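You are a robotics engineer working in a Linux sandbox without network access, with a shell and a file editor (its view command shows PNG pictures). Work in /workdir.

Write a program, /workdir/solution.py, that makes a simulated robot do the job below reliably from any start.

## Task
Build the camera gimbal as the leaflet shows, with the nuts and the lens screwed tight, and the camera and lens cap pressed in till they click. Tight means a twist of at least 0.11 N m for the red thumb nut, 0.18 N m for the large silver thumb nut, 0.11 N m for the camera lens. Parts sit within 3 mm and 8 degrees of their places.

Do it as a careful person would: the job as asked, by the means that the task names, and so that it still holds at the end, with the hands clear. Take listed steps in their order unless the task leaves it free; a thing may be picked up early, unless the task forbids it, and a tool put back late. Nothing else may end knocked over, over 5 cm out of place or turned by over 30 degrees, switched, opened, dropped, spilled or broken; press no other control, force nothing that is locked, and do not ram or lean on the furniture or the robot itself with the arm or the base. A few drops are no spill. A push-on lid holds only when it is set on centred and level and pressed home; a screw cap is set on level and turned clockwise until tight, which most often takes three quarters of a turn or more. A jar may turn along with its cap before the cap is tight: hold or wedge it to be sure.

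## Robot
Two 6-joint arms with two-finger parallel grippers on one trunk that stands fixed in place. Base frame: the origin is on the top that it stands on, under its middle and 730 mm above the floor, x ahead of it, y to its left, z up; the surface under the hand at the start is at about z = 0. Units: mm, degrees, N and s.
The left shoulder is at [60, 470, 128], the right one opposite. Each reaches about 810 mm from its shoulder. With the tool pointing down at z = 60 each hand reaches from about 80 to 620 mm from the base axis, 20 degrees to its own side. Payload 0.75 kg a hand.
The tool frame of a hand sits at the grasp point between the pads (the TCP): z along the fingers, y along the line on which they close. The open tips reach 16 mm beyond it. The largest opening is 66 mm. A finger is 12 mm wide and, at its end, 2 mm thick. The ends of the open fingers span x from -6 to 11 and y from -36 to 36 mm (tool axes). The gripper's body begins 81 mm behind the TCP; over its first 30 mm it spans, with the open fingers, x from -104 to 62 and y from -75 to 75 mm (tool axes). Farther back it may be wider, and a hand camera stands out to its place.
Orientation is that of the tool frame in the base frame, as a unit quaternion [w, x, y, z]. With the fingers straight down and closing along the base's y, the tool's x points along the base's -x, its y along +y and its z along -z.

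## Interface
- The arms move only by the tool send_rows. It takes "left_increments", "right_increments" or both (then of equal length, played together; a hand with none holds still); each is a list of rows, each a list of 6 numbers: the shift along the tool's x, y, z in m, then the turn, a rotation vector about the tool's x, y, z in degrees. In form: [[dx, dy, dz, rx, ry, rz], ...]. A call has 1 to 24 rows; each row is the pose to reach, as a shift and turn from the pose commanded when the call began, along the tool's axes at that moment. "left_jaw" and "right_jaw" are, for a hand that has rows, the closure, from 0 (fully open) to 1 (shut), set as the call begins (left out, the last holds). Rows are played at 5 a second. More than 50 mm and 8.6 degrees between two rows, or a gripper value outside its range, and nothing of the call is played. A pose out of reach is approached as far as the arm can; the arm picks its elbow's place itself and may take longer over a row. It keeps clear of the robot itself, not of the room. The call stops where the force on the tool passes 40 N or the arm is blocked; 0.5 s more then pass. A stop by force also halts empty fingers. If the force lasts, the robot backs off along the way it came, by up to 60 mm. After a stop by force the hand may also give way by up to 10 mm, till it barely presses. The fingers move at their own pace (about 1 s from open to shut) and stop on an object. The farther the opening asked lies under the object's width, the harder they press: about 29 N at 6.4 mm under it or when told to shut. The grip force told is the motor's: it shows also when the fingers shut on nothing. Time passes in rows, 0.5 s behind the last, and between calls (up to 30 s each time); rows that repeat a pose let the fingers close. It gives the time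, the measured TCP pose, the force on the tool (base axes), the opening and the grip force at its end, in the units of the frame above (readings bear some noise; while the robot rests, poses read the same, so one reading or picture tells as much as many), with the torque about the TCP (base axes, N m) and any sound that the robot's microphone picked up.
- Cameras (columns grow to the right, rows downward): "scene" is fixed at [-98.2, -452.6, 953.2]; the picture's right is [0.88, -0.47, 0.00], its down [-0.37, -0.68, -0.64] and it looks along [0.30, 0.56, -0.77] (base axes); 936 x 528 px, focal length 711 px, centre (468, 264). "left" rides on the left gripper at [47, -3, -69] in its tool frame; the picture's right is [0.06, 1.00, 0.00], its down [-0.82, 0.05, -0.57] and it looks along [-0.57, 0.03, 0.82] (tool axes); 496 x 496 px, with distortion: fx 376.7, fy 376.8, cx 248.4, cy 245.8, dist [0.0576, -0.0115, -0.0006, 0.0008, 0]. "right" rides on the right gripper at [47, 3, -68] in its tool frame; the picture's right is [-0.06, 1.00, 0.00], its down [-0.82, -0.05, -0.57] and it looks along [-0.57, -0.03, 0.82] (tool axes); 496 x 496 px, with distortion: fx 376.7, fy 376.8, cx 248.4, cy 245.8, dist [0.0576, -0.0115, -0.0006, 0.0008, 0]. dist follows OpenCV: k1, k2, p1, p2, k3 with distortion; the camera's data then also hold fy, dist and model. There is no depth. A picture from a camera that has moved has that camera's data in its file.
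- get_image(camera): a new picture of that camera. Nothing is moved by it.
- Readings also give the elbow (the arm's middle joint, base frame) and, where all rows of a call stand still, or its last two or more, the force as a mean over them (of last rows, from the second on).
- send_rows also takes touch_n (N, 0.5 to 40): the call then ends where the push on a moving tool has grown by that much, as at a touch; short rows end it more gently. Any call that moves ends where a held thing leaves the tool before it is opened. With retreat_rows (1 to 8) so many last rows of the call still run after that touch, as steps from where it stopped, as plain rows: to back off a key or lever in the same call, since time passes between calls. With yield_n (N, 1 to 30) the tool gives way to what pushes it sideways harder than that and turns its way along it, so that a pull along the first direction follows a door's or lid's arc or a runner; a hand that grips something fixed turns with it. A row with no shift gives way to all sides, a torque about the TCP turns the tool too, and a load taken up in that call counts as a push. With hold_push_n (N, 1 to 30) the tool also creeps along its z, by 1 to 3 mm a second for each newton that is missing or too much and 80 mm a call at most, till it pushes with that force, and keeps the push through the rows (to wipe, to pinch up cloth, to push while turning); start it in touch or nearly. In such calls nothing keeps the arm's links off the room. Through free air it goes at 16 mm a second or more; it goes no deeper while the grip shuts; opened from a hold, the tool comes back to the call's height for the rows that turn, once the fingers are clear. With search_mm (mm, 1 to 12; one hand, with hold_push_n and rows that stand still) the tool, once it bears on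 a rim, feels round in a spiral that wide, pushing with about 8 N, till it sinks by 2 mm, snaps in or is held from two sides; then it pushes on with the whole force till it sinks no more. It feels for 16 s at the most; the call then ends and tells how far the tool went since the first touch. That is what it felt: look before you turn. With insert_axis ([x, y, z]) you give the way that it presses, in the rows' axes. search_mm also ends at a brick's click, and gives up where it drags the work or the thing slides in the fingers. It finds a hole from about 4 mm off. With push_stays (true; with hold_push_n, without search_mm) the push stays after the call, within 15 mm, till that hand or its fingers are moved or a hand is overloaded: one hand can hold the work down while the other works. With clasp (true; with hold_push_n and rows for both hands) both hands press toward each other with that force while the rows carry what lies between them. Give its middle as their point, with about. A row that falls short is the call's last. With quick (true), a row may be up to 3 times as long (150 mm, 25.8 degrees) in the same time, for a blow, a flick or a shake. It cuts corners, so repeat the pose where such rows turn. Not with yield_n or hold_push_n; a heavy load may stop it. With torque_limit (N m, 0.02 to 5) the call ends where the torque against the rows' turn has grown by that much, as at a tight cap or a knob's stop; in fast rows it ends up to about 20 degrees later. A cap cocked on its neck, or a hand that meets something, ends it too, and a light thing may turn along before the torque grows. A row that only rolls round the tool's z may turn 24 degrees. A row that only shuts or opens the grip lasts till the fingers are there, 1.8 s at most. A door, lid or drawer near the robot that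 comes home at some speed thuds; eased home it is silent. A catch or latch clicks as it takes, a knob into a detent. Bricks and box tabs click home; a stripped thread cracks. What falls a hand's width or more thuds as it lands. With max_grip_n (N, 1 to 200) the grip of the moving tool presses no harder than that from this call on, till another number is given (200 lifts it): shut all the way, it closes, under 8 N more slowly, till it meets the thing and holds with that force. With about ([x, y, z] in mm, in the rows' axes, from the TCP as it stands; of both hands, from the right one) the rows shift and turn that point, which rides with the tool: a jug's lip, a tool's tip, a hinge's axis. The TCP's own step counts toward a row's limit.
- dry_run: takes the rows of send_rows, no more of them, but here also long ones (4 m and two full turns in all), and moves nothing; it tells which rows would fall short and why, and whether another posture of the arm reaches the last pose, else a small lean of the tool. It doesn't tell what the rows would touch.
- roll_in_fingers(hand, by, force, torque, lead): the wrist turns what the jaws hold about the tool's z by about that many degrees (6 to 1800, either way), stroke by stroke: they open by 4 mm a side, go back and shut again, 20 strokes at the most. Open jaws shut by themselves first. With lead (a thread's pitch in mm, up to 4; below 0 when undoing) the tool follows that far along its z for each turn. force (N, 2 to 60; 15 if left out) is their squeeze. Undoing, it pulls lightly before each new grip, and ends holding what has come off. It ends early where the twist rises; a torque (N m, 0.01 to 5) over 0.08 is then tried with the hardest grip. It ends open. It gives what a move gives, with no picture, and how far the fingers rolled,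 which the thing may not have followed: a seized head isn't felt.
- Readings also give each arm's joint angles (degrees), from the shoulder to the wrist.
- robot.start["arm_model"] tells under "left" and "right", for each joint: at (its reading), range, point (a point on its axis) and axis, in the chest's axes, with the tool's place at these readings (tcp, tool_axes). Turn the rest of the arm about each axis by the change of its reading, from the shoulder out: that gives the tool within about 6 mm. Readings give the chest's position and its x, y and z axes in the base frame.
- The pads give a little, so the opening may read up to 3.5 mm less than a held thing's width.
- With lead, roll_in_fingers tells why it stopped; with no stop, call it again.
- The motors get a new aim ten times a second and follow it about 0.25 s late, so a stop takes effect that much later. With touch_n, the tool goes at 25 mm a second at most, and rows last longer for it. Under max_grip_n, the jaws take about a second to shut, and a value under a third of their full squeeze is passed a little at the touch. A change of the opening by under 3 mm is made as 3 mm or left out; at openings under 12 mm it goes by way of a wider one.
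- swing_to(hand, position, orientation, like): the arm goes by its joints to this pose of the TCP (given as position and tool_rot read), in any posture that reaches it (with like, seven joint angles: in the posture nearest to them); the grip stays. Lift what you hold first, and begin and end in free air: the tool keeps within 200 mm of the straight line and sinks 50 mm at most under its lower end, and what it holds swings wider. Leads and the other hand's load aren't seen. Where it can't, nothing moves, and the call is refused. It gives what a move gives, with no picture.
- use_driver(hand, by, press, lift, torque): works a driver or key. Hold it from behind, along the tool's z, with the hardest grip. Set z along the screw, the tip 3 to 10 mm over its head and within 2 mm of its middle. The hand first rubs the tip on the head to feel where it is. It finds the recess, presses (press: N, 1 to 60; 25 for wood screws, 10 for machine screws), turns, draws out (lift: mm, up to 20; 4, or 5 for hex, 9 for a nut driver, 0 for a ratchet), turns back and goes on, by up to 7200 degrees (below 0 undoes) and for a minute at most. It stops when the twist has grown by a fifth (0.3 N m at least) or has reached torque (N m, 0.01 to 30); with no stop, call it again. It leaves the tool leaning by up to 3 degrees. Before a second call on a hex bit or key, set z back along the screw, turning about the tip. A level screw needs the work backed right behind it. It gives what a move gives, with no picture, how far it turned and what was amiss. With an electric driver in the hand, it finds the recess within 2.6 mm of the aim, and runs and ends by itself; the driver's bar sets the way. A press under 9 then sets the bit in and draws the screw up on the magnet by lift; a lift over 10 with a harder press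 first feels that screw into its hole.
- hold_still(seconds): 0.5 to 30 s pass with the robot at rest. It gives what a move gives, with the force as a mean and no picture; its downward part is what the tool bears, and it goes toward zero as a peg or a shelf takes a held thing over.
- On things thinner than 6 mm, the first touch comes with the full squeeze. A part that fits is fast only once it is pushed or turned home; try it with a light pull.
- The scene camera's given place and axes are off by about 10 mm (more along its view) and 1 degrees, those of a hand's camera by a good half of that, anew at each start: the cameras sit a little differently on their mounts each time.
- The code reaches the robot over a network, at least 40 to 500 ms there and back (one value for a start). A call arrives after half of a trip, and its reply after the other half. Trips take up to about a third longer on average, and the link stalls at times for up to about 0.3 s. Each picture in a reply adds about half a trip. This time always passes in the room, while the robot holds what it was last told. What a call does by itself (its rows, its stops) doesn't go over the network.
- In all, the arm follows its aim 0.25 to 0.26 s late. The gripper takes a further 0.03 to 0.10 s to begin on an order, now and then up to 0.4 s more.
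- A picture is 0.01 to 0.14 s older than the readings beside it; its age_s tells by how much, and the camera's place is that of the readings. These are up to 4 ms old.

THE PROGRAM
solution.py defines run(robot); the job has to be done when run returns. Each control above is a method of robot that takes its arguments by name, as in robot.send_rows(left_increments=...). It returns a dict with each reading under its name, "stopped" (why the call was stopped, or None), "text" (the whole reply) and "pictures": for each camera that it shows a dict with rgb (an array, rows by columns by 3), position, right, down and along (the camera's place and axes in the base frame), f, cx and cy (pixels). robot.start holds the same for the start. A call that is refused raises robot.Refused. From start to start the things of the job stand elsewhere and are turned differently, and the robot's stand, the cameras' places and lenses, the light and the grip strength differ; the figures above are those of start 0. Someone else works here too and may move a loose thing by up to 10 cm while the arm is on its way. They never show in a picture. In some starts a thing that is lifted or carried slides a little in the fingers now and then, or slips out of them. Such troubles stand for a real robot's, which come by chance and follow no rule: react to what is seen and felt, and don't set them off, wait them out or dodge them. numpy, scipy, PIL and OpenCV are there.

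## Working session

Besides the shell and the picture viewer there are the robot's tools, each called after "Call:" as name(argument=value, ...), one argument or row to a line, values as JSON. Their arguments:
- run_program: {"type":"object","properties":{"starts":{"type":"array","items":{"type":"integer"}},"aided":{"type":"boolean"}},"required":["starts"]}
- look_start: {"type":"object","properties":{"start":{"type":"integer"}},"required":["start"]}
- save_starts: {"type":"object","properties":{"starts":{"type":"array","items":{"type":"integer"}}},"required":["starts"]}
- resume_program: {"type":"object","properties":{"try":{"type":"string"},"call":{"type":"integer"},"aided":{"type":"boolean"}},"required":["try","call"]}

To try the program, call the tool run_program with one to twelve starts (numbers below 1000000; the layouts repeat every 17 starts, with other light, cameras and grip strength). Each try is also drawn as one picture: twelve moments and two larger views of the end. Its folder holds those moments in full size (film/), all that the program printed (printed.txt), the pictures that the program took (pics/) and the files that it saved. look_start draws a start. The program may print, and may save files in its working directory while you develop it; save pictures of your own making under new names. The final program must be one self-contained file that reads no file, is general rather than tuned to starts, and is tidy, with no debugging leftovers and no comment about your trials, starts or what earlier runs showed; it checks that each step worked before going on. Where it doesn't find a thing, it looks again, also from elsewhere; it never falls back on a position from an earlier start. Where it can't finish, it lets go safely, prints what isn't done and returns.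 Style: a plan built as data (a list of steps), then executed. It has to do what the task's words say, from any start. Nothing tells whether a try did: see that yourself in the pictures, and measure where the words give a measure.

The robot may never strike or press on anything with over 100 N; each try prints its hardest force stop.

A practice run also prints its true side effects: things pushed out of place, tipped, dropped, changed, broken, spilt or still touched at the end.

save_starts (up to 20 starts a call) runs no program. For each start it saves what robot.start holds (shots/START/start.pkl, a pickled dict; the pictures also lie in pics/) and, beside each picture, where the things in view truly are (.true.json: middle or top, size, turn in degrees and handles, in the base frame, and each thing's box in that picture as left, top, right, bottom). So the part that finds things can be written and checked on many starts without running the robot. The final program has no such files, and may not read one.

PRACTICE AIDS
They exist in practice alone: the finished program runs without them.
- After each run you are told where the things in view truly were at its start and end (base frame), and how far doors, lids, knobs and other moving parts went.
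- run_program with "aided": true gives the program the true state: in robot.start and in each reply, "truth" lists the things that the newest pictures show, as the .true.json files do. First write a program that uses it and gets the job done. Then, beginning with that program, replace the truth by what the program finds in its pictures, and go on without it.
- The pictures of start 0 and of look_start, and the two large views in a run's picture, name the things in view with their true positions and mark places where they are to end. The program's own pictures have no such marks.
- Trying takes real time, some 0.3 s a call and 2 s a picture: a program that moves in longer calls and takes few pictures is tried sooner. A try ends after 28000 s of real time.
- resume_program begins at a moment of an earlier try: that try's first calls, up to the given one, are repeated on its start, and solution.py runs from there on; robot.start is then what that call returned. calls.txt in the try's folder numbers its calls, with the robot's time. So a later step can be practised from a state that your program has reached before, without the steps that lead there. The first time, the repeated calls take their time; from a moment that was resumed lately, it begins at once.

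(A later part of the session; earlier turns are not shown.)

Call:
run_program(
  starts=[28,29,30,31],
  aided=true,
)

```text
start 28: the program ran to its end; ended at 1411 s after 884 calls; force stops 0; side effects: none; picture: runs/047_start28/film.png
truly, at the start (base frame, mm): gimbal mounting plate middle [403.0, 173.0, 24.0], turned 94.0 degrees; tall blue damper middle [122.0, 83.0, 8.0], turned -24.0 degrees; short white damper middle [436.0, 456.0, 6.0], turned -169.0 degrees; tall blue damper middle [224.0, 356.0, 8.0], turned 128.0 degrees; short white damper middle [268.0, 207.0, 6.0], turned -30.0 degrees; tall blue damper middle [276.0, 260.0, 8.0], turned 132.0 degrees; short white damper middle [245.0, 127.0, 6.0], turned 100.0 degrees; tall blue damper middle [155.0, 172.0, 8.0], turned 159.0 degrees; short white damper middle [199.0, 216.0, 6.0], turned -72.0 degrees; floating plate middle [407.0, 365.0, 20.0], turned -95.0 degrees; pan motor middle [133.0, -78.0, 10.0], turned 108.0 degrees; gimbal yoke middle [76.0, 159.0, 33.0], turned 163.0 degrees; red thumb nut middle [300.0, 157.0, 6.0], turned -81.0 degrees; red thumb nut middle [121.0, 4.0, 6.0], turned 119.0 degrees; red thumb nut middle [230.0, 271.0, 6.0], turned -5.0 degrees; large silver thumb nut middle [213.0, -274.0, 7.0], turned 153.0 degrees
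truly, at the end (base frame, mm): gimbal mounting plate middle [344.0, 366.0, 24.0], turned 102.0 degrees; tall blue damper middle [388.0, 329.0, 14.0], turned -132.0 degrees; short white damper middle [388.0, 329.0, 32.0], turned -83.0 degrees; tall blue damper middle [318.0, 314.0, 14.0], turned 130.0 degrees; short white damper middle [298.0, 404.0, 32.0], turned 121.0 degrees; tall blue damper middle [299.0, 403.0, 14.0], turned 163.0 degrees; short white damper middle [369.0, 419.0, 32.0], turned 152.0 degrees; short white damper middle [317.0, 314.0, 32.0], turned -43.0 degrees; floating plate middle [343.0, 366.0, 42.0], turned -78.0 degrees; pan motor middle [343.0, 367.0, 36.0], turned 40.0 degrees; gimbal yoke middle [76.0, 159.0, 33.0], turned 163.0 degrees; red thumb nut middle [299.0, 404.0, 49.0], turned -169.0 degrees; red thumb nut middle [388.0, 328.0, 49.0], turned -111.0 degrees; red thumb nut middle [318.0, 314.0, 49.0], turned -42.0 degrees; red thumb nut middle [369.0, 418.0, 49.0], turned 35.0 degrees; large silver thumb nut middle [213.0, -274.0, 7.0], turned 153.0 degrees
put on the blue damper 2: test drop
solution.py:1063: RuntimeWarning: Mean of empty slice.
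  return np.linalg.norm((view.tints[mask & ~view.bare].mean(axis=0) - shades) / [0.25, 0.2, 1.4], axis=1).min()
  ret = um.true_divide(
put on the blue damper 4: test drop
put on the white damper 1: test drop
put on the white damper 3: test drop
put on the white damper 4: the white damper has shifted in the fingers
put on the red thumb nut 1: the red thumb nut is not where it was
put on the red thumb nut 1: test drop
solution.py:2016: RuntimeWarning: Mean of empty slice.
  if who!='sightings' and (r>0.75 or who=='check_way_up'): say('  colour',who,pname(kind),'%.2f'%r,view.tints[mask&~view.bare].mean(0))
put on the pan motor: test drop

start 29: the program ran to its end; ended at 2255 s after 1205 calls; force stops 0; side effects: none; picture: runs/047_start29/film.png
truly, at the start (base frame, mm): gimbal mounting plate middle [447.0, 9.0, 24.0], turned 4.0 degrees; tall blue damper middle [508.0, 378.0, 8.0], turned 32.0 degrees; short white damper middle [303.0, 196.0, 6.0], turned -88.0 degrees; tall blue damper middle [415.0, 120.0, 8.0], turned -43.0 degrees; short white damper middle [222.0, 501.0, 6.0], turned 73.0 degrees; tall blue damper middle [252.0, 291.0, 8.0], turned 176.0 degrees; short white damper middle [332.0, 140.0, 6.0], turned 123.0 degrees; tall blue damper middle [231.0, 105.0, 8.0], turned -171.0 degrees; short white damper middle [310.0, 444.0, 6.0], turned 23.0 degrees; floating plate middle [395.0, 269.0, 20.0], turned -79.0 degrees; pan motor middle [300.0, -11.0, 10.0], turned 155.0 degrees; gimbal yoke middle [240.0, -108.0, 33.0], turned 127.0 degrees; red thumb nut middle [189.0, 126.0, 6.0], turned -114.0 degrees; red thumb nut middle [200.0, 350.0, 6.0], turned -29.0 degrees; red thumb nut middle [179.0, 171.0, 6.0], turned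 -169.0 degrees; red thumb nut middle [261.0, 339.0, 6.0], turned 33.0 degrees
truly, at the end (base frame, mm): gimbal mounting plate middle [372.0, 395.0, 24.0], turned 101.0 degrees; short white damper middle [327.0, 433.0, 32.0], turned 44.0 degrees; tall blue damper middle [416.0, 357.0, 14.0], turned -66.0 degrees; short white damper middle [416.0, 357.0, 32.0], turned 46.0 degrees; tall blue damper middle [345.0, 344.0, 14.0], turned 4.0 degrees; short white damper middle [345.0, 343.0, 32.0], turned 102.0 degrees; tall blue damper middle [327.0, 433.0, 14.0], turned -120.0 degrees; short white damper middle [398.0, 447.0, 32.0], turned 15.0 degrees; floating plate middle [371.0, 396.0, 42.0], turned 101.0 degrees; pan motor middle [371.0, 396.0, 36.0], turned -91.0 degrees; gimbal yoke middle [240.0, -108.0, 33.0], turned 127.0 degrees; red thumb nut middle [398.0, 447.0, 49.0], turned -52.0 degrees; red thumb nut middle [416.0, 357.0, 49.0], turned 38.0 degrees; red thumb nut middle [327.0, 433.0, 49.0], turned 150.0 degrees; red thumb nut middle [345.0, 343.0, 49.0], turned 45.0 degrees; large silver thumb nut middle [56.0, -130.0, 7.0], turned -64.0 degrees
put on the blue damper 2: test drop
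solution.py:1063: RuntimeWarning: Mean of empty slice.
  return np.linalg.norm((view.tints[mask & ~view.bare].mean(axis=0) - shades) / [0.25, 0.2, 1.4], axis=1).min()
  ret = um.true_divide(
put on the blue damper 2: the blue damper is not where it was
put on the blue damper 4: test drop
put on the blue damper 4: the blue damper is not where it was
put on the blue damper 4: the blue damper is not where it was
put on the floating plate: the floating plate won't go on
put on the white damper 1: test drop
put on the white damper 3: test drop
put on the red thumb nut 1: test drop
solution.py:2016: RuntimeWarning: Mean of empty slice.
  if who!='sightings' and (r>0.75 or who=='check_way_up'): say('  colour',who,pname(kind),'%.2f'%r,view.tints[mask&~view.bare].mean(0))
put on the pan motor: test drop

start 30: the program ran to its end; ended at 652 s after 441 calls; force stops 0; side effects: none; picture: runs/047_start30/film.png
truly, at the start (base frame, mm): gimbal mounting plate middle [376.0, 136.0, 24.0], turned -99.0 degrees; tall blue damper middle [509.0, 167.0, 8.0], turned -159.0 degrees; short white damper middle [243.0, 99.0, 6.0], turned -46.0 degrees; tall blue damper middle [428.0, -49.0, 8.0], turned 91.0 degrees; short white damper middle [376.0, 242.0, 6.0], turned -149.0 degrees; tall blue damper middle [105.0, 242.0, 8.0], turned -121.0 degrees; short white damper middle [467.0, 140.0, 6.0], turned -159.0 degrees; tall blue damper middle [318.0, 342.0, 8.0], turned 152.0 degrees; short white damper middle [240.0, 354.0, 6.0], turned -140.0 degrees; floating plate middle [462.0, 280.0, 20.0], turned -90.0 degrees; pan motor middle [346.0, -204.0, 10.0], turned -86.0 degrees; gimbal yoke middle [296.0, -72.0, 33.0], turned 57.0 degrees; red thumb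 nut middle [186.0, 127.0, 6.0], turned 135.0 degrees; red thumb nut middle [193.0, 57.0, 6.0], turned -41.0 degrees; red thumb nut middle [341.0, 24.0, 6.0], turned -54.0 degrees; red thumb nut middle [159.0, 309.0, 6.0], turned 48.0 degrees
truly, at the end (base frame, mm): gimbal mounting plate middle [273.0, 410.0, 28.0], turned -73.0 degrees; tall blue damper middle [509.0, 167.0, 8.0], turned -159.0 degrees; short white damper middle [243.0, 99.0, 6.0], turned -46.0 degrees; tall blue damper middle [428.0, -49.0, 8.0], turned 91.0 degrees; short white damper middle [335.0, 404.0, 8.0], turned -111.0 degrees; tall blue damper middle [403.0, 406.0, 8.0], turned 39.0 degrees; short white damper middle [467.0, 140.0, 6.0], turned -159.0 degrees; tall blue damper middle [318.0, 341.0, 8.0], turned 152.0 degrees; short white damper middle [234.0, 359.0, 6.0], turned -136.0 degrees; floating plate middle [462.0, 280.0, 20.0], turned -90.0 degrees; pan motor middle [346.0, -204.0, 10.0], turned -86.0 degrees; gimbal yoke middle [296.0, -72.0, 33.0], turned 57.0 degrees; red thumb nut middle [186.0, 127.0, 6.0], turned 135.0 degrees; red thumb nut middle [193.0, 57.0, 6.0], turned -41.0 degrees; red thumb nut middle [341.0, 24.0, 6.0], turned -54.0 degrees; red thumb nut middle [159.0, 309.0, 6.0], turned 48.0 degrees
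set out the mounting plate: the mounting plate has been moved
set out the mounting plate: the mounting plate is not where it was
set out the mounting plate: the mounting plate has been moved
GAVE UP set out the mounting plate

start 31: the program ran to its end; ended at 869 s after 616 calls; force stops 0; side effects: none; picture: runs/047_start31/film.png
truly, at the start (base frame, mm): gimbal mounting plate middle [397.0, -38.0, 24.0], turned 66.0 degrees; tall blue damper middle [167.0, 234.0, 8.0], turned 136.0 degrees; short white damper middle [288.0, -87.0, 6.0], turned 127.0 degrees; tall blue damper middle [508.0, 73.0, 8.0], turned 35.0 degrees; short white damper middle [162.0, 285.0, 6.0], turned 59.0 degrees; tall blue damper middle [266.0, 356.0, 8.0], turned 43.0 degrees; short white damper middle [260.0, 86.0, 6.0], turned 25.0 degrees; tall blue damper middle [536.0, 306.0, 8.0], turned 95.0 degrees; short white damper middle [301.0, -36.0, 6.0], turned -90.0 degrees; floating plate middle [433.0, 177.0, 20.0], turned 88.0 degrees; pan motor middle [456.0, -242.0, 10.0], turned 94.0 degrees; gimbal yoke middle [377.0, 81.0, 33.0], turned -2.0 degrees; red thumb nut middle [285.0, 129.0, 6.0], turned 130.0 degrees; red thumb nut middle [501.0, 14.0, 6.0], turned -166.0 degrees; red thumb nut middle [352.0, 236.0, 6.0], turned -152.0 degrees; large silver thumb nut middle [176.0, 85.0, 7.0], turned -148.0 degrees
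truly, at the end (base frame, mm): gimbal mounting plate middle [397.0, -38.0, 24.0], turned 66.0 degrees; tall blue damper middle [167.0, 234.0, 8.0], turned 136.0 degrees; short white damper middle [288.0, -87.0, 6.0], turned 127.0 degrees; tall blue damper middle [508.0, 73.0, 8.0], turned 35.0 degrees; short white damper middle [162.0, 285.0, 6.0], turned 59.0 degrees; tall blue damper middle [266.0, 356.0, 8.0], turned 43.0 degrees; short white damper middle [260.0, 86.0, 6.0], turned 25.0 degrees; tall blue damper middle [536.0, 306.0, 8.0], turned 95.0 degrees; short white damper middle [301.0, -36.0, 6.0], turned -90.0 degrees; floating plate middle [358.0, 269.0, 28.0], turned 59.0 degrees; pan motor middle [456.0, -242.0, 10.0], turned 94.0 degrees; gimbal yoke middle [377.0, 81.0, 33.0], turned -2.0 degrees; red thumb nut middle [285.0, 129.0, 6.0], turned 130.0 degrees; red thumb nut middle [501.0, 14.0, 6.0], turned -166.0 degrees; large silver thumb nut middle [176.0, 85.0, 7.0], turned -148.0 degrees; survey camera middle [165.0, -142.0, 22.0], turned 175.0 degrees
the floating plate is not where it was
the floating plate is not where it was
```

```bash
cd /workdir && ls && wc -l src/*.py && cat dev/mk.sh && cat dev/lg.sh && ls runs | tail -8 && ls runs/047* | head -30
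```

```text
__pycache__
dev
pics
runs
shots
solution.py
src
start0
view
   16 src/00_head.py
  114 src/10_geom.py
  237 src/20_shapes.py
  217 src/30_vision.py
  233 src/40_arm.py
  161 src/50_bench.py
  298 src/60_survey.py
  284 src/70_handling.py
  215 src/80_mounting.py
   85 src/90_plan.py
 1860 total
#!/bin/bash
# usage: dev/mk.sh extra dev files...   (no arguments: the final program)
cd /workdir; cat src/*.py "$@" > solution.py; python3 -m py_compile solution.py
#!/bin/bash
# usage: dev/lg.sh RUN [tail lines] [extra grep -v pattern]
cd /workdir; f=$(ls -d runs/$1*/log.txt | head -1)
cut -c1-170 $f | grep -v "fit spot\|  dry \|settle [1-5] \|CHECKPOINT" | awk '/STEP/{t=($0~/tighten/)} !(t&&/find_axis/)' | grep -v "${3:-zzzz}" | sed 's/stopped in row/row/; s/; the commanded.*//; s/  */ /g' | tail -${2:-60}
046_start24
046_start25
046_start26
046_start27
047_start28
047_start29
047_start30
047_start31
runs/047_start28:
calls.txt
ck
film
film.png
fits
log.txt
pics
printed.txt
sends.pkl
solution.py
views

runs/047_start29:
calls.txt
ck
film
film.png
fits
log.txt
pics
printed.txt
sends.pkl
solution.py
views

runs/047_start30:
calls.txt
ck
film
```

```bash
cd /workdir && cat src/00_head.py src/10_geom.py src/20_shapes.py
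```

```text
"""Builds the camera gimbal of the leaflet."""

import contextlib
import copy
import itertools
import math
from collections import namedtuple
from functools import cached_property

import cv2
import numpy as np
from scipy.ndimage import binary_erosion, binary_opening, distance_transform_edt, gaussian_filter1d
from scipy.optimize import least_squares
from scipy.spatial import ConvexHull
from scipy.spatial.transform import Rotation

# ---------------------------------------------------------------- geometry
# Millimetres and degrees throughout; a pose is a 4x4 matrix.

def turn(vector):
    """Rotation matrix of a rotation vector."""
    return cv2.Rodrigues(np.radians(np.asarray(vector, float)))[0]


def turn_vector(rotation):
    return Rotation.from_matrix(rotation).as_rotvec(degrees=True)


def rot_y(angle):
    c, s = math.cos(math.radians(angle)), math.sin(math.radians(angle))
    return np.array([[c, 0, s], [0, 1, 0], [-s, 0, c]])


def rot_z(angle):
    c, s = math.cos(math.radians(angle)), math.sin(math.radians(angle))
    return np.array([[c, -s, 0], [s, c, 0], [0, 0, 1]])


def pose(position=(0, 0, 0), rotation=np.eye(3)):
    result = np.eye(4)
    result[:3, :3], result[:3, 3] = rotation, position
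    return result


def inverse(frame):
    return pose(-frame[:3, :3].T @ frame[:3, 3], frame[:3, :3].T)


def apply(frame, points):
    return np.asarray(points, float) @ frame[:3, :3].T + frame[:3, 3]


def nudge(step):
    """Pose of a shift followed by a rotation vector."""
    return pose(step[:3], turn(step[3:]))


def difference(a, b):
    """The step that leads from pose a to pose b, along a's axes."""
    between = inverse(a) @ b
    return np.r_[between[:3, 3], turn_vector(between[:3, :3])]


def unwound(steps):
    """The same steps, with turns that go on smoothly beyond half a turn."""
    last = np.zeros(3)
    for step in steps:
        turns = step[3:], step[3:] * (1 - 360 / max(np.linalg.norm(step[3:]), 1))
        last = min(turns, key=lambda each: np.linalg.norm(each - last))
        yield np.r_[step[:3], last]


def raised(frame, height):
    return pose((0, 0, height)) @ frame


def yaw_of(frame):
    return math.degrees(math.atan2(frame[1, 0], frame[0, 0]))


def standing(frame, level=0.0):
    return pose((*frame[:2, 3], level), rot_z(yaw_of(frame)))


def distances(points, centre):
    """How far points lie from a centre, seen from above."""
    return np.linalg.norm((points - centre)[..., :2], axis=-1)


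def nearest_rotation(matrix):
    u, _, v = np.linalg.svd(matrix)
    return u @ v


def tool_rotation(yaw, lean=0.0):
    """Fingers down, the hand camera looking toward yaw; lean swings the tips that way too."""
    return rot_z(yaw) @ rot_y(180 - lean)


# ---------------------------------------------------------------- kinematics

UPPER_ARM = np.array([60.0, 0.0, 300.0])
FOREARM = 300.0
HAND = 199.8


def forward(joints, shoulder):
    upper = rot_z(joints[0]) @ rot_y(joints[1])
    fore = upper @ rot_y(joints[2])
    tool = fore @ rot_z(joints[3]) @ rot_y(joints[4]) @ rot_z(joints[5])
    return pose(shoulder + upper @ UPPER_ARM + FOREARM * fore[:, 2] + HAND * tool[:, 2], tool)


def wrist_of(tool):
    return tool[:3, 3] - HAND * tool[:3, 2]


def joints_for(tool, shoulder):
    """Elbow-up joint angles of a tool pose; a stretched arm where it is out of reach."""
    wrist = wrist_of(tool) - shoulder
    span, upper = np.linalg.norm(wrist), np.linalg.norm(UPPER_ARM)
    crank = math.atan2(UPPER_ARM[0], UPPER_ARM[2])
    at_shoulder = math.acos(min(1.0, (upper**2 + span**2 - FOREARM**2) / (2 * upper * span)))
    at_elbow = math.acos(max(-1.0, (upper**2 + FOREARM**2 - span**2) / (2 * upper * FOREARM)))
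    arm = np.degrees([math.atan2(wrist[1], wrist[0]),
                      math.atan2(math.hypot(*wrist[:2]), wrist[2]) - at_shoulder - crank,
                      math.pi - at_elbow + crank])
    rest = (rot_z(arm[0]) @ rot_y(arm[1] + arm[2])).T @ tool[:3, :3]
    return np.r_[arm, np.degrees([math.atan2(rest[1, 2], rest[0, 2]), math.acos(min(1.0, rest[2, 2])),
                                  math.atan2(rest[2, 1], -rest[2, 0])])]


# ---------------------------------------------------------------- shapes

BOTH = (1, -1)


class Solid:
    """A convex body: its corners, its face planes and samples along its edges."""

    flat = False

    def __init__(self, corners, spacing=2.0):
        hull = ConvexHull(corners)
        self.corners = corners[hull.vertices]
        self.planes = np.unique(hull.equations.round(6), axis=0)
        face, k = np.nonzero(hull.neighbors > np.arange(len(hull.neighbors))[:, None])
        sides = np.stack([hull.equations[face], hull.equations[hull.neighbors[face, k]]], axis=1)
        bend = (sides[:, 0, :3] * sides[:, 1, :3]).sum(axis=1)
        start = corners[hull.simplices[face, (k + 1) % 3]]
        along = corners[hull.simplices[face, (k + 2) % 3]] - start
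        length = np.linalg.norm(along, axis=1)
        counts = np.maximum(1, np.round(length / spacing)).astype(int) * ((bend < 0.9999) & (length > 0.3))
        edge = np.repeat(np.arange(len(counts)), counts)
        share = np.concatenate([(np.arange(n) + 0.5) / n for n in counts if n])
        self.samples = start[edge] + share[:, None] * along[edge]
        self.tangents = along[edge] / length[edge, None]
        self.sides, self.sharp = sides[edge], bend[edge] < 0.6

    def moved(self, frame):
        other, back = copy.copy(self), inverse(frame)
        other.corners, other.samples = apply(frame, self.corners), apply(frame, self.samples)
        other.tangents = self.tangents @ frame[:3, :3].T
        other.planes, other.sides = self.planes @ back, self.sides @ back
        return other

    def outline(self, eye):
        """Which edge samples lie on the silhouette or on a crease that faces the eye."""
        front = self.sides[..., :3] @ eye + self.sides[..., 3] > 0
        return (front[:, 0] != front[:, 1]) | (front[:, 0] & self.sharp)

    def distance(self, points):
        """How far points lie outside, at least."""
        return (points @ self.planes[:, :3].T + self.planes[:, 3]).max(axis=1)

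    def hides(self, points, eye, margin):
        near = points @ self.planes[:, :3].T + self.planes[:, 3] - margin
        far = self.planes[:, :3] @ eye + self.planes[:, 3] - margin
        with np.errstate(divide="ignore", invalid="ignore"):
            crossing = near / (near - far)
        enters = np.where(far < near, crossing, 0).max(axis=1).clip(0, None)
        return enters < np.where(far > near, crossing, 1).min(axis=1).clip(None, 1)


def moved(solids, frame):
    return [solid.moved(frame) for solid in solids]


def corners_of(x, y, z):
    return np.array(list(itertools.product(x, y, z)), float)


def box(x, y, z):
    return Solid(corners_of(x, y, z))


def plate(x, y, z):
    """A box so thin that its creases can't be told from its silhouette."""
    solid = box(x, y, z)
    solid.sharp[:], solid.flat = False, True
    return solid


def lathe(profile, at=(0, 0), facets=32):
    """A round body from its (radius, height) profile."""
    angles = np.arange(facets) * 2 * np.pi / facets
    return Solid(np.array([(at[0] + radius * math.cos(a), at[1] + radius * math.sin(a), z)
                           for radius, z in profile for a in angles]))


def disc(radius, z, at=(0, 0)):
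    """A hole or a glass, as it shows in a top face."""
    return lathe([(radius, z), (radius, z + 0.02)], at, 20)


def ring(radius, height, bore, bore_below):
    return [lathe([(radius, 0), (radius, height)]), disc(bore, height), disc(bore_below, -0.02)]


def nut(radius, height, bore, collar):
    return [lathe([(radius, 3.3), (radius, height)]), lathe([(collar, 0), (collar, 3.3)]),
            disc(bore, height), disc(bore, -0.02)]


def damper(height, belt, bore):
    return [lathe([(7.55, 0), (9.2, belt), (9.2, height - belt), (7.55, height)]),
            disc(bore, height), disc(bore, -0.02)]


# Where the fingertips take a part: their middle, the width between them and the hand's
# yaws (None: any), all in the part's frame, and the squeeze in N.
Grip = namedtuple("Grip", "tips width yaws force")
FULL_SQUEEZE = 200


class Kind:
    """A kind of part, standing on its foot at the origin.

    tint is its mean colour against the mat's, period the turn about z after which it looks the
    same (0: round), and face what of it stands out from the mat, if the rest is a mirror. It can
    be fitted when held by one of its grips; the spare ones serve only to move it.
    """

    def __init__(self, name, tint, period, grips, solids, face=None, spare=()):
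        self.name, self.tint, self.period, self.grips, self.solids = name, tint, period, grips, solids
        self.face, self.spare = face or solids, list(spare)
        self.upright, self.postures, self.twin, self.clarity = self, [self], None, 1.0
        self.hull = Solid(np.concatenate([solid.corners for solid in solids]))
        self.height, self.radius = self.hull.corners[:, 2].max(), np.hypot(*self.hull.corners[:, :2].T).max()
        points = np.concatenate([solid.samples for solid in solids])
        self.cloud = points[np.unique(np.round(points / 4), axis=0, return_index=True)[1]]


STUDS = [(46 * a, 36 * b) for a in BOTH for b in BOTH]
DIAGONAL = math.degrees(math.atan2(36, 46))


def stud(at, foot):
    return lathe([(2.5, foot), (2.5, 46.4), (2, 47)], at, 12)


BASE = Kind("mounting plate", (0.26, 0.18, -0.7), 180,
            [Grip((x, y, 20), 5, [DIAGONAL * np.sign(x * y) + 90 * s for s in BOTH], 29) for x, y in STUDS],
            [plate((-62, 62), (-50, 50), (0, 6))] + [stud(at, 6) for at in STUDS])
BLUE = Kind("blue damper", (-0.35, 0.62, -0.75), 0, [Grip((0, 0, 3), 18.4, None, 14)], damper(16, 5, 3.2))
WHITE = Kind("white damper", (0.28, 0.07, 0), 0, [Grip((0, 0, 2.5), 18.4, None, 14)], damper(12, 3.5, 3))
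FLOAT = Kind("floating plate", (0.3, 0.15, -0.95), 180, [Grip((0, 0, 12), 15, [90, 270], 29)],
             [plate((-56, 56), (-46, 46), (0, 4)), lathe([(7.5, 4), (7.5, 23.5)]), box((-5, 5), (-5, 5), (23.5, 29.5)),
              lathe([(4, 29.5), (4, 39), (3, 40)], facets=16)] + [disc(3.1, 4, at) for at in STUDS],
             spare=[Grip((0, 0, 12), 15, None, 29)])
RED = Kind("red thumb nut", (1.05, 0, -0.95), 0, [Grip((0, 0, 2.5), 20, None, FULL_SQUEEZE)], nut(10, 12, 2.8, 5.8))
MOTOR = Kind("pan motor", (0.48, -0.66, -0.35), 0, [Grip((0, 0, 6), 42, None, 29)], ring(21, 20, 7.8, 7.8))
YOKE = Kind("yoke", (0.12, 0.33, -0.75), 180, [Grip((43 * a, 0, 34), 10, [90, 270], 29) for a in BOTH],
            [box((-48, 48), (-14, 14), (0, 6)), box((-5.3, 5.3), (-5.3, 5.3), (6, 6.02))]
            + [box((38 * a, 48 * a), (-14, 14), (6, 50)) for a in BOTH]
            + [box((38 * a, 48 * a), (8.5 * b, 14 * b), (50, 66)) for a in BOTH for b in BOTH],
            spare=[Grip((0, 0, 2), 28, [0, 180], 29)])
SILVER = Kind("silver thumb nut", (0.26, 0.13, -0.05), 0, [Grip((0, 0, 2.5), 26, None, FULL_SQUEEZE)],
              nut(13, 13, 4.3, 7.8), [lathe([(13, 10), (13, 13)])])
CAMERA = Kind("camera", (0.28, 0.12, -0.25), 180, [Grip((0, 0, 18), 44, [0, 180], 29)],
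              [Solid(np.r_[corners_of((-28, 28), (-20.5, 20.5), (1.5, 36.5)),
                           corners_of((-26.5, 26.5), (-22, 22), (1.5, 36.5)),
                           corners_of((-26.5, 26.5), (-20.5, 20.5), (0, 38))]),
               lathe([(12, 38), (12, 42.8), (10.8, 44)]), disc(9.3, 44)]
              + [box((28 * a, 48 * a), (-8, 8), (20, 36)) for a in BOTH],
              spare=[Grip((0, 0, 39.5), 24, None, 29)])
LENS = Kind("lens", (0.18, 0.18, -1.15), 0, [Grip((0, 0, 11), 36, None, 29)], ring(18, 30, 14.7, 12.4))
CAP = Kind("lens cap", (0.82, -0.55, -0.3), 0, [Grip((0, 0, 2.5), 42.8, None, 25)],
           [lathe([(21.4, 0), (21.4, 10)]), disc(18.5, -0.02)])
KIT = {BASE: 1, BLUE: 4, FLOAT: 1, WHITE: 4, RED: 4, MOTOR: 1, YOKE: 1, SILVER: 1, CAMERA: 1, LENS: 1, CAP: 1}

TURNING_LEAN = 42


def laid_down(kind, rotation):
    """The pose in which a part that is turned so rests on the table at the origin."""
    corners = kind.hull.corners @ rotation.T
    return pose(-(corners.min(axis=0) + corners.max(axis=0) * [1, 1, 0]) / [2, 2, 1], rotation)


def toppled(kind, period, grips, tint=None, yaw=0):
    """Adds the posture that a kind has when it has fallen over toward x.

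    The hand undoes that fall by changing its lean; tumble is the frame that then gets put on the table.
    """
    rotation = rot_y(90) @ rot_z(yaw)
    spare = [grip._replace(yaws=[180]) for grip in grips if period == 360]
    other = Kind(kind.name, tint or kind.tint, period, grips, moved(kind.solids, laid_down(kind, rotation)), spare=spare)
    other.upright, other.righted, other.clarity = kind.upright, kind, 0.73 if period else 1.0
    other.tumble = inverse(laid_down(other, rotation.T @ rot_y(90 - 2 * TURNING_LEAN)))
    kind.upright.postures.append(other)
    return other


def on_its_side(kind, period):
    grip = kind.grips[0]
    return toppled(kind, period, [grip._replace(tips=(0, 0, kind.radius - 4.5), yaws=list(range(0, 360, period)))])


def one_way(kind, tint_below=None):
    """Adds the postures of a round part whose ends differ; a posture's twin has the ends swapped."""
    side = on_its_side(kind, 360)
    kind.twin = toppled(side, 0, kind.grips, tint_below)
    kind.twin.twin, side.twin = kind, side


on_its_side(BLUE, 180)
on_its_side(WHITE, 180)
one_way(RED)
one_way(SILVER)
one_way(MOTOR, (0.3, 0.05, 0))
one_way(LENS, (0.28, 0.11, -1.5))
one_way(CAP)
toppled(YOKE, 360, [Grip((-5, 43 * a, 9.5), 10, [0], 29) for a in BOTH], yaw=90)

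# The hand, in the tool frame.
TIPS = np.array([3.1, 0.0, 16.1])
FULL_OPENING = 66.0
FINGER = np.array([[-1.8, 0, 16.1], [8.1, 0, 16.1], [8.1, 1.7, 16.1], [-1.8, 1.7, 16.1],
                   [-33.4, 8.7, -70], [25, 8.7, -70], [25, 40, -70], [-33.4, 40, -70]])
FINGERS = [Solid(FINGER * [1, side, 1]) for side in BOTH]
FINGER_EDGES = np.array([[[-18.7, 4.65, -30], [-1.8, 0, 16.1]], [[-1.8, 0, 16.1], [8.1, 0, 16.1]],
                         [[8.1, 1.7, 16.1], [14.2, 15.6, -15]]])
HOUSING = [box((-104, 62), (-75, 75), (-200, -81)), box((28, 75), (-26, 26), (-110, -55))]


def fingers(opening):
    return [finger.moved(pose((0, side * opening / 2, 0))) for finger, side in zip(FINGERS, BOTH)]


class Part:
    """A part and where it is."""

    def __init__(self, kind, frame):
        self.kind, self.frame = kind, frame

    @property
    def middle(self):
        return apply(self.frame, (0, 0, self.kind.height / 2))

    def solids(self):
        return moved(self.kind.solids, self.frame)

    def overlaps(self, other):
        return abs(self.frame[2, 3] - other.frame[2, 3]) < 3 and any(
            a.kind.hull.distance(apply(inverse(a.frame) @ b.frame, [(0, 0, 2)]))[0] < 3
            for a, b in ((self, other), (other, self)))
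```

```bash
cd /workdir && cat src/30_vision.py
```

```text
# ---------------------------------------------------------------- pictures

def chroma(rgb):
    """Log red and log blue against green, which shadows leave alone, and log green."""
    light = np.log(cv2.GaussianBlur(rgb.astype(np.float32), (0, 0), 0.7) + 6)
    return light[..., 0] - light[..., 1], light[..., 2] - light[..., 1], light[..., 1]


def mat_colour(pictures):
    """The commonest hue among the well-lit pixels."""
    rgb = np.concatenate([picture[::4, ::4] for picture in pictures])
    red, blue, green = chroma(rgb)
    lit = green > np.percentile(green, 40)
    counts, reds, blues = np.histogram2d(red[lit], blue[lit], bins=50, range=[[-1.5, 0.5], [-1, 1]])
    i, j = np.unravel_index(cv2.GaussianBlur(counts, (0, 0), 1.0).argmax(), counts.shape)
    return np.median(rgb[lit & (abs(red - reds[i] - 0.02) < 0.12) & (abs(blue - blues[j] - 0.02) < 0.12)], axis=0)


def grown(mask, reach):
    return cv2.dilate(mask.astype(np.uint8), np.ones((2 * reach + 1,) * 2, np.uint8)) > 0


class View:
    """An undistorted picture of a hand camera, with the arm's state when it was taken."""

    def __init__(self, arm, picture):
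        self.arm, self.joints, self.opening = arm, arm.joints, arm.opening
        self.load = moved(arm.held.kind.solids, arm.tool @ arm.hold) if arm.held else []
        self.focal = np.array([picture["f"], picture["fy"]])
        self.centre = np.array([picture["cx"], picture["cy"]])
        lens = np.array([[self.focal[0], 0, self.centre[0]], [0, self.focal[1], self.centre[1]], [0, 0, 1]])
        self.size = np.array(picture["rgb"].shape[1::-1])
        maps = cv2.initUndistortRectifyMap(lens, np.array(picture["dist"], float), None, lens,
                                           tuple(map(int, self.size)), cv2.CV_32FC1)
        self.rgb = cv2.remap(np.asarray(picture["rgb"], np.uint8), *maps, cv2.INTER_CUBIC,
                             borderMode=cv2.BORDER_REPLICATE)
        self.valid = (maps[0] > 2) & (maps[0] < self.size[0] - 3) & (maps[1] > 2) & (maps[1] < self.size[1] - 3)
        self.locate()

    def locate(self, level=0.0):
        """Places the camera by the arm's present calibration, with heights counted from a level."""
        self.tool = raised(self.arm.tool_at(self.joints), -level)
        self.camera = self.tool @ self.arm.mount
        self.eye = self.camera[:3, 3]

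    def project(self, points):
        local = (points - self.eye) @ self.camera[:3, :3]
        return self.centre + self.focal * local[..., :2] / np.maximum(local[..., 2:], 1.0)

    def on_level(self, pixels, height):
        """Where the rays of pixels meet a level plane."""
        pixels = np.asarray(pixels, float)
        rays = np.concatenate([(pixels - self.centre) / self.focal, np.ones_like(pixels[..., :1])], axis=-1)
        rays = rays @ self.camera[:3, :3].T
        return self.eye + rays * (height - self.eye[2]) / np.minimum(rays[..., 2:], -1e-3)

    def lookup(self, image, pixels):
        """An image's values at pixels; nothing beyond the picture."""
        u, v = np.moveaxis(np.round(pixels).clip(0, self.size - 1).astype(int), -1, 0)
        return image[v, u] * self.valid[v, u]

    def fingers(self):
        return moved(fingers(self.opening), self.tool)

    def silhouette(self, solids, frame=np.eye(4)):
        mask = np.zeros(self.valid.shape, np.uint8)
        for solid in solids:
            points = apply(frame, solid.samples)
            points = points[(points - self.eye) @ self.camera[:3, 2] > 5]
            if len(points) > 2:
                outline = cv2.convexHull(np.round(self.project(points) * 8).astype(np.int32))
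                cv2.fillConvexPoly(mask, outline, 1, shift=3)
        return mask.astype(bool)

    def free(self, blockers=()):
        """The pixels that neither the fingers nor the blockers cover."""
        return self.valid & ~grown(self.silhouette(self.fingers() + list(blockers)), 4)

    @cached_property
    def tints(self):
        """The picture's chroma against the mat's."""
        mat = np.log(self.arm.mat + 6)
        red, blue, green = chroma(self.rgb)
        return np.dstack([red - (mat[0] - mat[1]), blue - (mat[2] - mat[1]), green - mat[1]]).astype(np.float32)

    @cached_property
    def bare(self):
        """The pixels that show the mat."""
        red, blue, green = np.moveaxis(self.tints, 2, 0)
        bare = (red < 0.14) & (blue < 0.2) & (blue > -0.3)
        lit = bare & (green > -0.8)
        return bare & (green > (np.median(green[lit]) if lit.any() else 0) - 0.8)

    @cached_property
    def contrast(self):
        """Colour channels in which a shadow on the mat makes only a weak edge."""
        hue = self.arm.mat / np.linalg.norm(self.arm.mat)
        light = self.rgb @ hue
        return np.dstack([self.rgb - light[..., None] * hue, 0.2 * light]).astype(np.float32)

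    @cached_property
    def grain(self):
        """For each pixel, the doubled direction of its edge as a complex number, up to 1 for a clear edge."""
        smooth = cv2.GaussianBlur(self.contrast, (0, 0), 1.0)
        slope = cv2.Sobel(smooth, -1, 1, 0, scale=1 / 8) + 1j * cv2.Sobel(smooth, -1, 0, 1, scale=1 / 8)
        doubled = (slope**2).sum(axis=2) / ((abs(slope)**2).sum(axis=2) + 1.5)
        return cv2.GaussianBlur(doubled.real, (0, 0), 1.0) + 1j * cv2.GaussianBlur(doubled.imag, (0, 0), 1.0)

    def forget(self):
        for name in ("tints", "contrast", "grain"):
            self.__dict__.pop(name, None)

    def normals(self, points, tangents):
        along = self.project(points + 0.1 * tangents) - self.project(points)
        return along[..., ::-1] * [1, -1] / np.maximum(np.linalg.norm(along, axis=-1, keepdims=True), 1e-9)

    def agreement(self, points, tangents):
        """For each edge sample, how clearly the picture shows an edge there that runs its way."""
        normals = self.normals(points, tangents)
        return (self.lookup(self.grain, self.project(points)) * (normals[..., 0] - 1j * normals[..., 1])**2).real

    def edges(self, pixels, normals, span):
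        """How far along its normal the nearest clear edge lies from each pixel, and its strength."""
        steps = np.arange(-span - 2, span + 2.01, 0.5)
        across = np.array([-1.5, -0.5, 0.5, 1.5])[:, None] * (normals[:, None, None, ::-1] * [-1, 1])
        probes = pixels[:, None, None] + steps[:, None, None] * normals[:, None, None] + across
        probes = probes.reshape(len(pixels), -1, 2).astype(np.float32)
        profile = cv2.remap(self.contrast, probes, None, cv2.INTER_LINEAR, borderMode=cv2.BORDER_REPLICATE)
        profile = profile.reshape(len(pixels), len(steps), 4, -1).mean(axis=2)
        slope = 2 * np.linalg.norm(gaussian_filter1d(profile, 1.5, axis=1, order=1, mode="nearest"), axis=2)
        before, at, after, steps = slope[:, :-2], slope[:, 1:-1], slope[:, 2:], steps[1:-1]
        peaks = (at > before) & (at >= after) & (abs(steps) <= span)
        merit = peaks * (np.minimum(at, 6) * np.exp(-(steps / span)**2) + 0.01 * at)
        best = np.arange(len(pixels)), merit.argmax(axis=1)
        bulge = np.minimum(before[best] - 2 * at[best] + after[best], -1e-6)
        return steps[best[1]] + (0.25 * (before[best] - after[best]) / bulge).clip(-0.5, 0.5), at[best] * peaks[best]

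    def outline(self, solids, blockers):
        """The edge samples of solids that this view can show, and their tangents."""
        chosen = [solid.outline(self.eye) for solid in solids]
        points = np.concatenate([solid.samples[c] for solid, c in zip(solids, chosen)])
        tangents = np.concatenate([solid.tangents[c] for solid, c in zip(solids, chosen)])
        owner = np.repeat(np.arange(len(solids)), [c.sum() for c in chosen])
        shown = self.lookup(self.valid, self.project(points))
        for index, solid in enumerate(solids + blockers):
            tested = shown & (owner != index)
            shown[tested] = ~solid.hides(points[tested], self.eye, -0.05 if index < len(solids) else 0.8)
        return points[shown], tangents[shown]


# ---------------------------------------------------------------- fitting shapes to pictures

Fit = namedtuple("Fit", "frame quality samples")
FAIR_FIT, GOOD_FIT = 0.3, 0.5


def grid(*axes):
    """All steps over the given (span, pitch) of each of the six axes; 0 for an axis that stays."""
    values = [np.linspace(-axis[0], axis[0], 2 * math.ceil(axis[0] / axis[1]) + 1) if axis else [0] for axis in axes]
    return np.array(list(itertools.product(*values)))


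def best_step(view, points, tangents, pivot, steps):
    """Of the steps about a pivot, the one that lays most edge samples on edges, as a motion."""
    few = slice(None, None, len(points) // 160 + 1)
    points, tangents = apply(inverse(pivot), points[few]), tangents[few] @ pivot[:3, :3]
    scores = []
    for some in np.array_split(steps, len(steps) // 500 + 1):
        turns = (pivot[:3, :3] @ Rotation.from_rotvec(some[:, 3:], degrees=True).as_matrix()).transpose(0, 2, 1)
        scores.append(view.agreement(points @ turns + apply(pivot, some[:, :3])[:, None], tangents @ turns).mean(axis=1))
    doubt = ((steps / np.maximum(abs(steps).max(axis=0), 1e-9))**2).sum(axis=1)
    return pivot @ nudge(steps[np.argmax(np.concatenate(scores) * (1 - 0.05 * doubt))]) @ inverse(pivot)


def align(view, outline_at, pivot, spread, steps=None):
    """The motion that lays an outline on the picture's edges.

    outline_at gives the edge samples for a motion. spread is the motion's expected size along
    and about the pivot's axes, and steps are the motions to try first.
    """
    motion = np.eye(4)
    points, tangents = outline_at(motion)
    if steps is not None and len(points) >= 8:
        motion = best_step(view, points, tangents, pivot, steps)
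    step, weights = difference(pivot, motion @ pivot), 1 / np.maximum(spread, 1e-3)**2
    for span in (5, 3, 2, 2):
        points, tangents = outline_at(motion)
        if len(points) < 8:
            return Fit(motion, 0.0, 0)
        pixels, normals = view.project(points), view.normals(points, tangents)
        offsets, strength = view.edges(pixels, normals, span)
        local = apply(inverse(motion @ pivot), points)
        slopes = np.stack([((view.project(apply(pivot @ nudge(step + 0.05 * unit), local)) - pixels) * normals).sum(axis=1)
                           for unit in np.eye(6)], axis=1) / 0.05
        change = np.zeros(6)
        for _ in range(5):
            trust = (strength > 0.8) * np.minimum(1, strength / 3) / (1 + ((offsets - slopes @ change) * 3 / span)**2)
            change = np.linalg.solve(slopes.T * trust @ slopes + np.diag(weights), slopes.T * trust @ offsets - weights * step)
        step = step + change
        motion = pivot @ nudge(step) @ inverse(pivot)
    points, tangents = outline_at(motion)
    return Fit(motion, view.agreement(points, tangents).mean() if len(points) >= 8 else 0.0, len(points))


def fit(view, solids, frame, spread, steps=None, blockers=(), pivot=None, focus=None):
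    """Where the picture shows solids that are expected at frame; only their edges inside focus count."""
    blockers = view.fingers() + list(blockers)

    def outline_at(motion):
        points, tangents = view.outline(moved(solids, motion @ frame), blockers)
        inside = slice(None) if focus is None else focus.moved(motion @ frame).distance(points) < 0
        return points[inside], tangents[inside]

    found = align(view, outline_at, frame if pivot is None else pivot, np.array(spread, float), steps)
    return found._replace(frame=found.frame @ frame)
```

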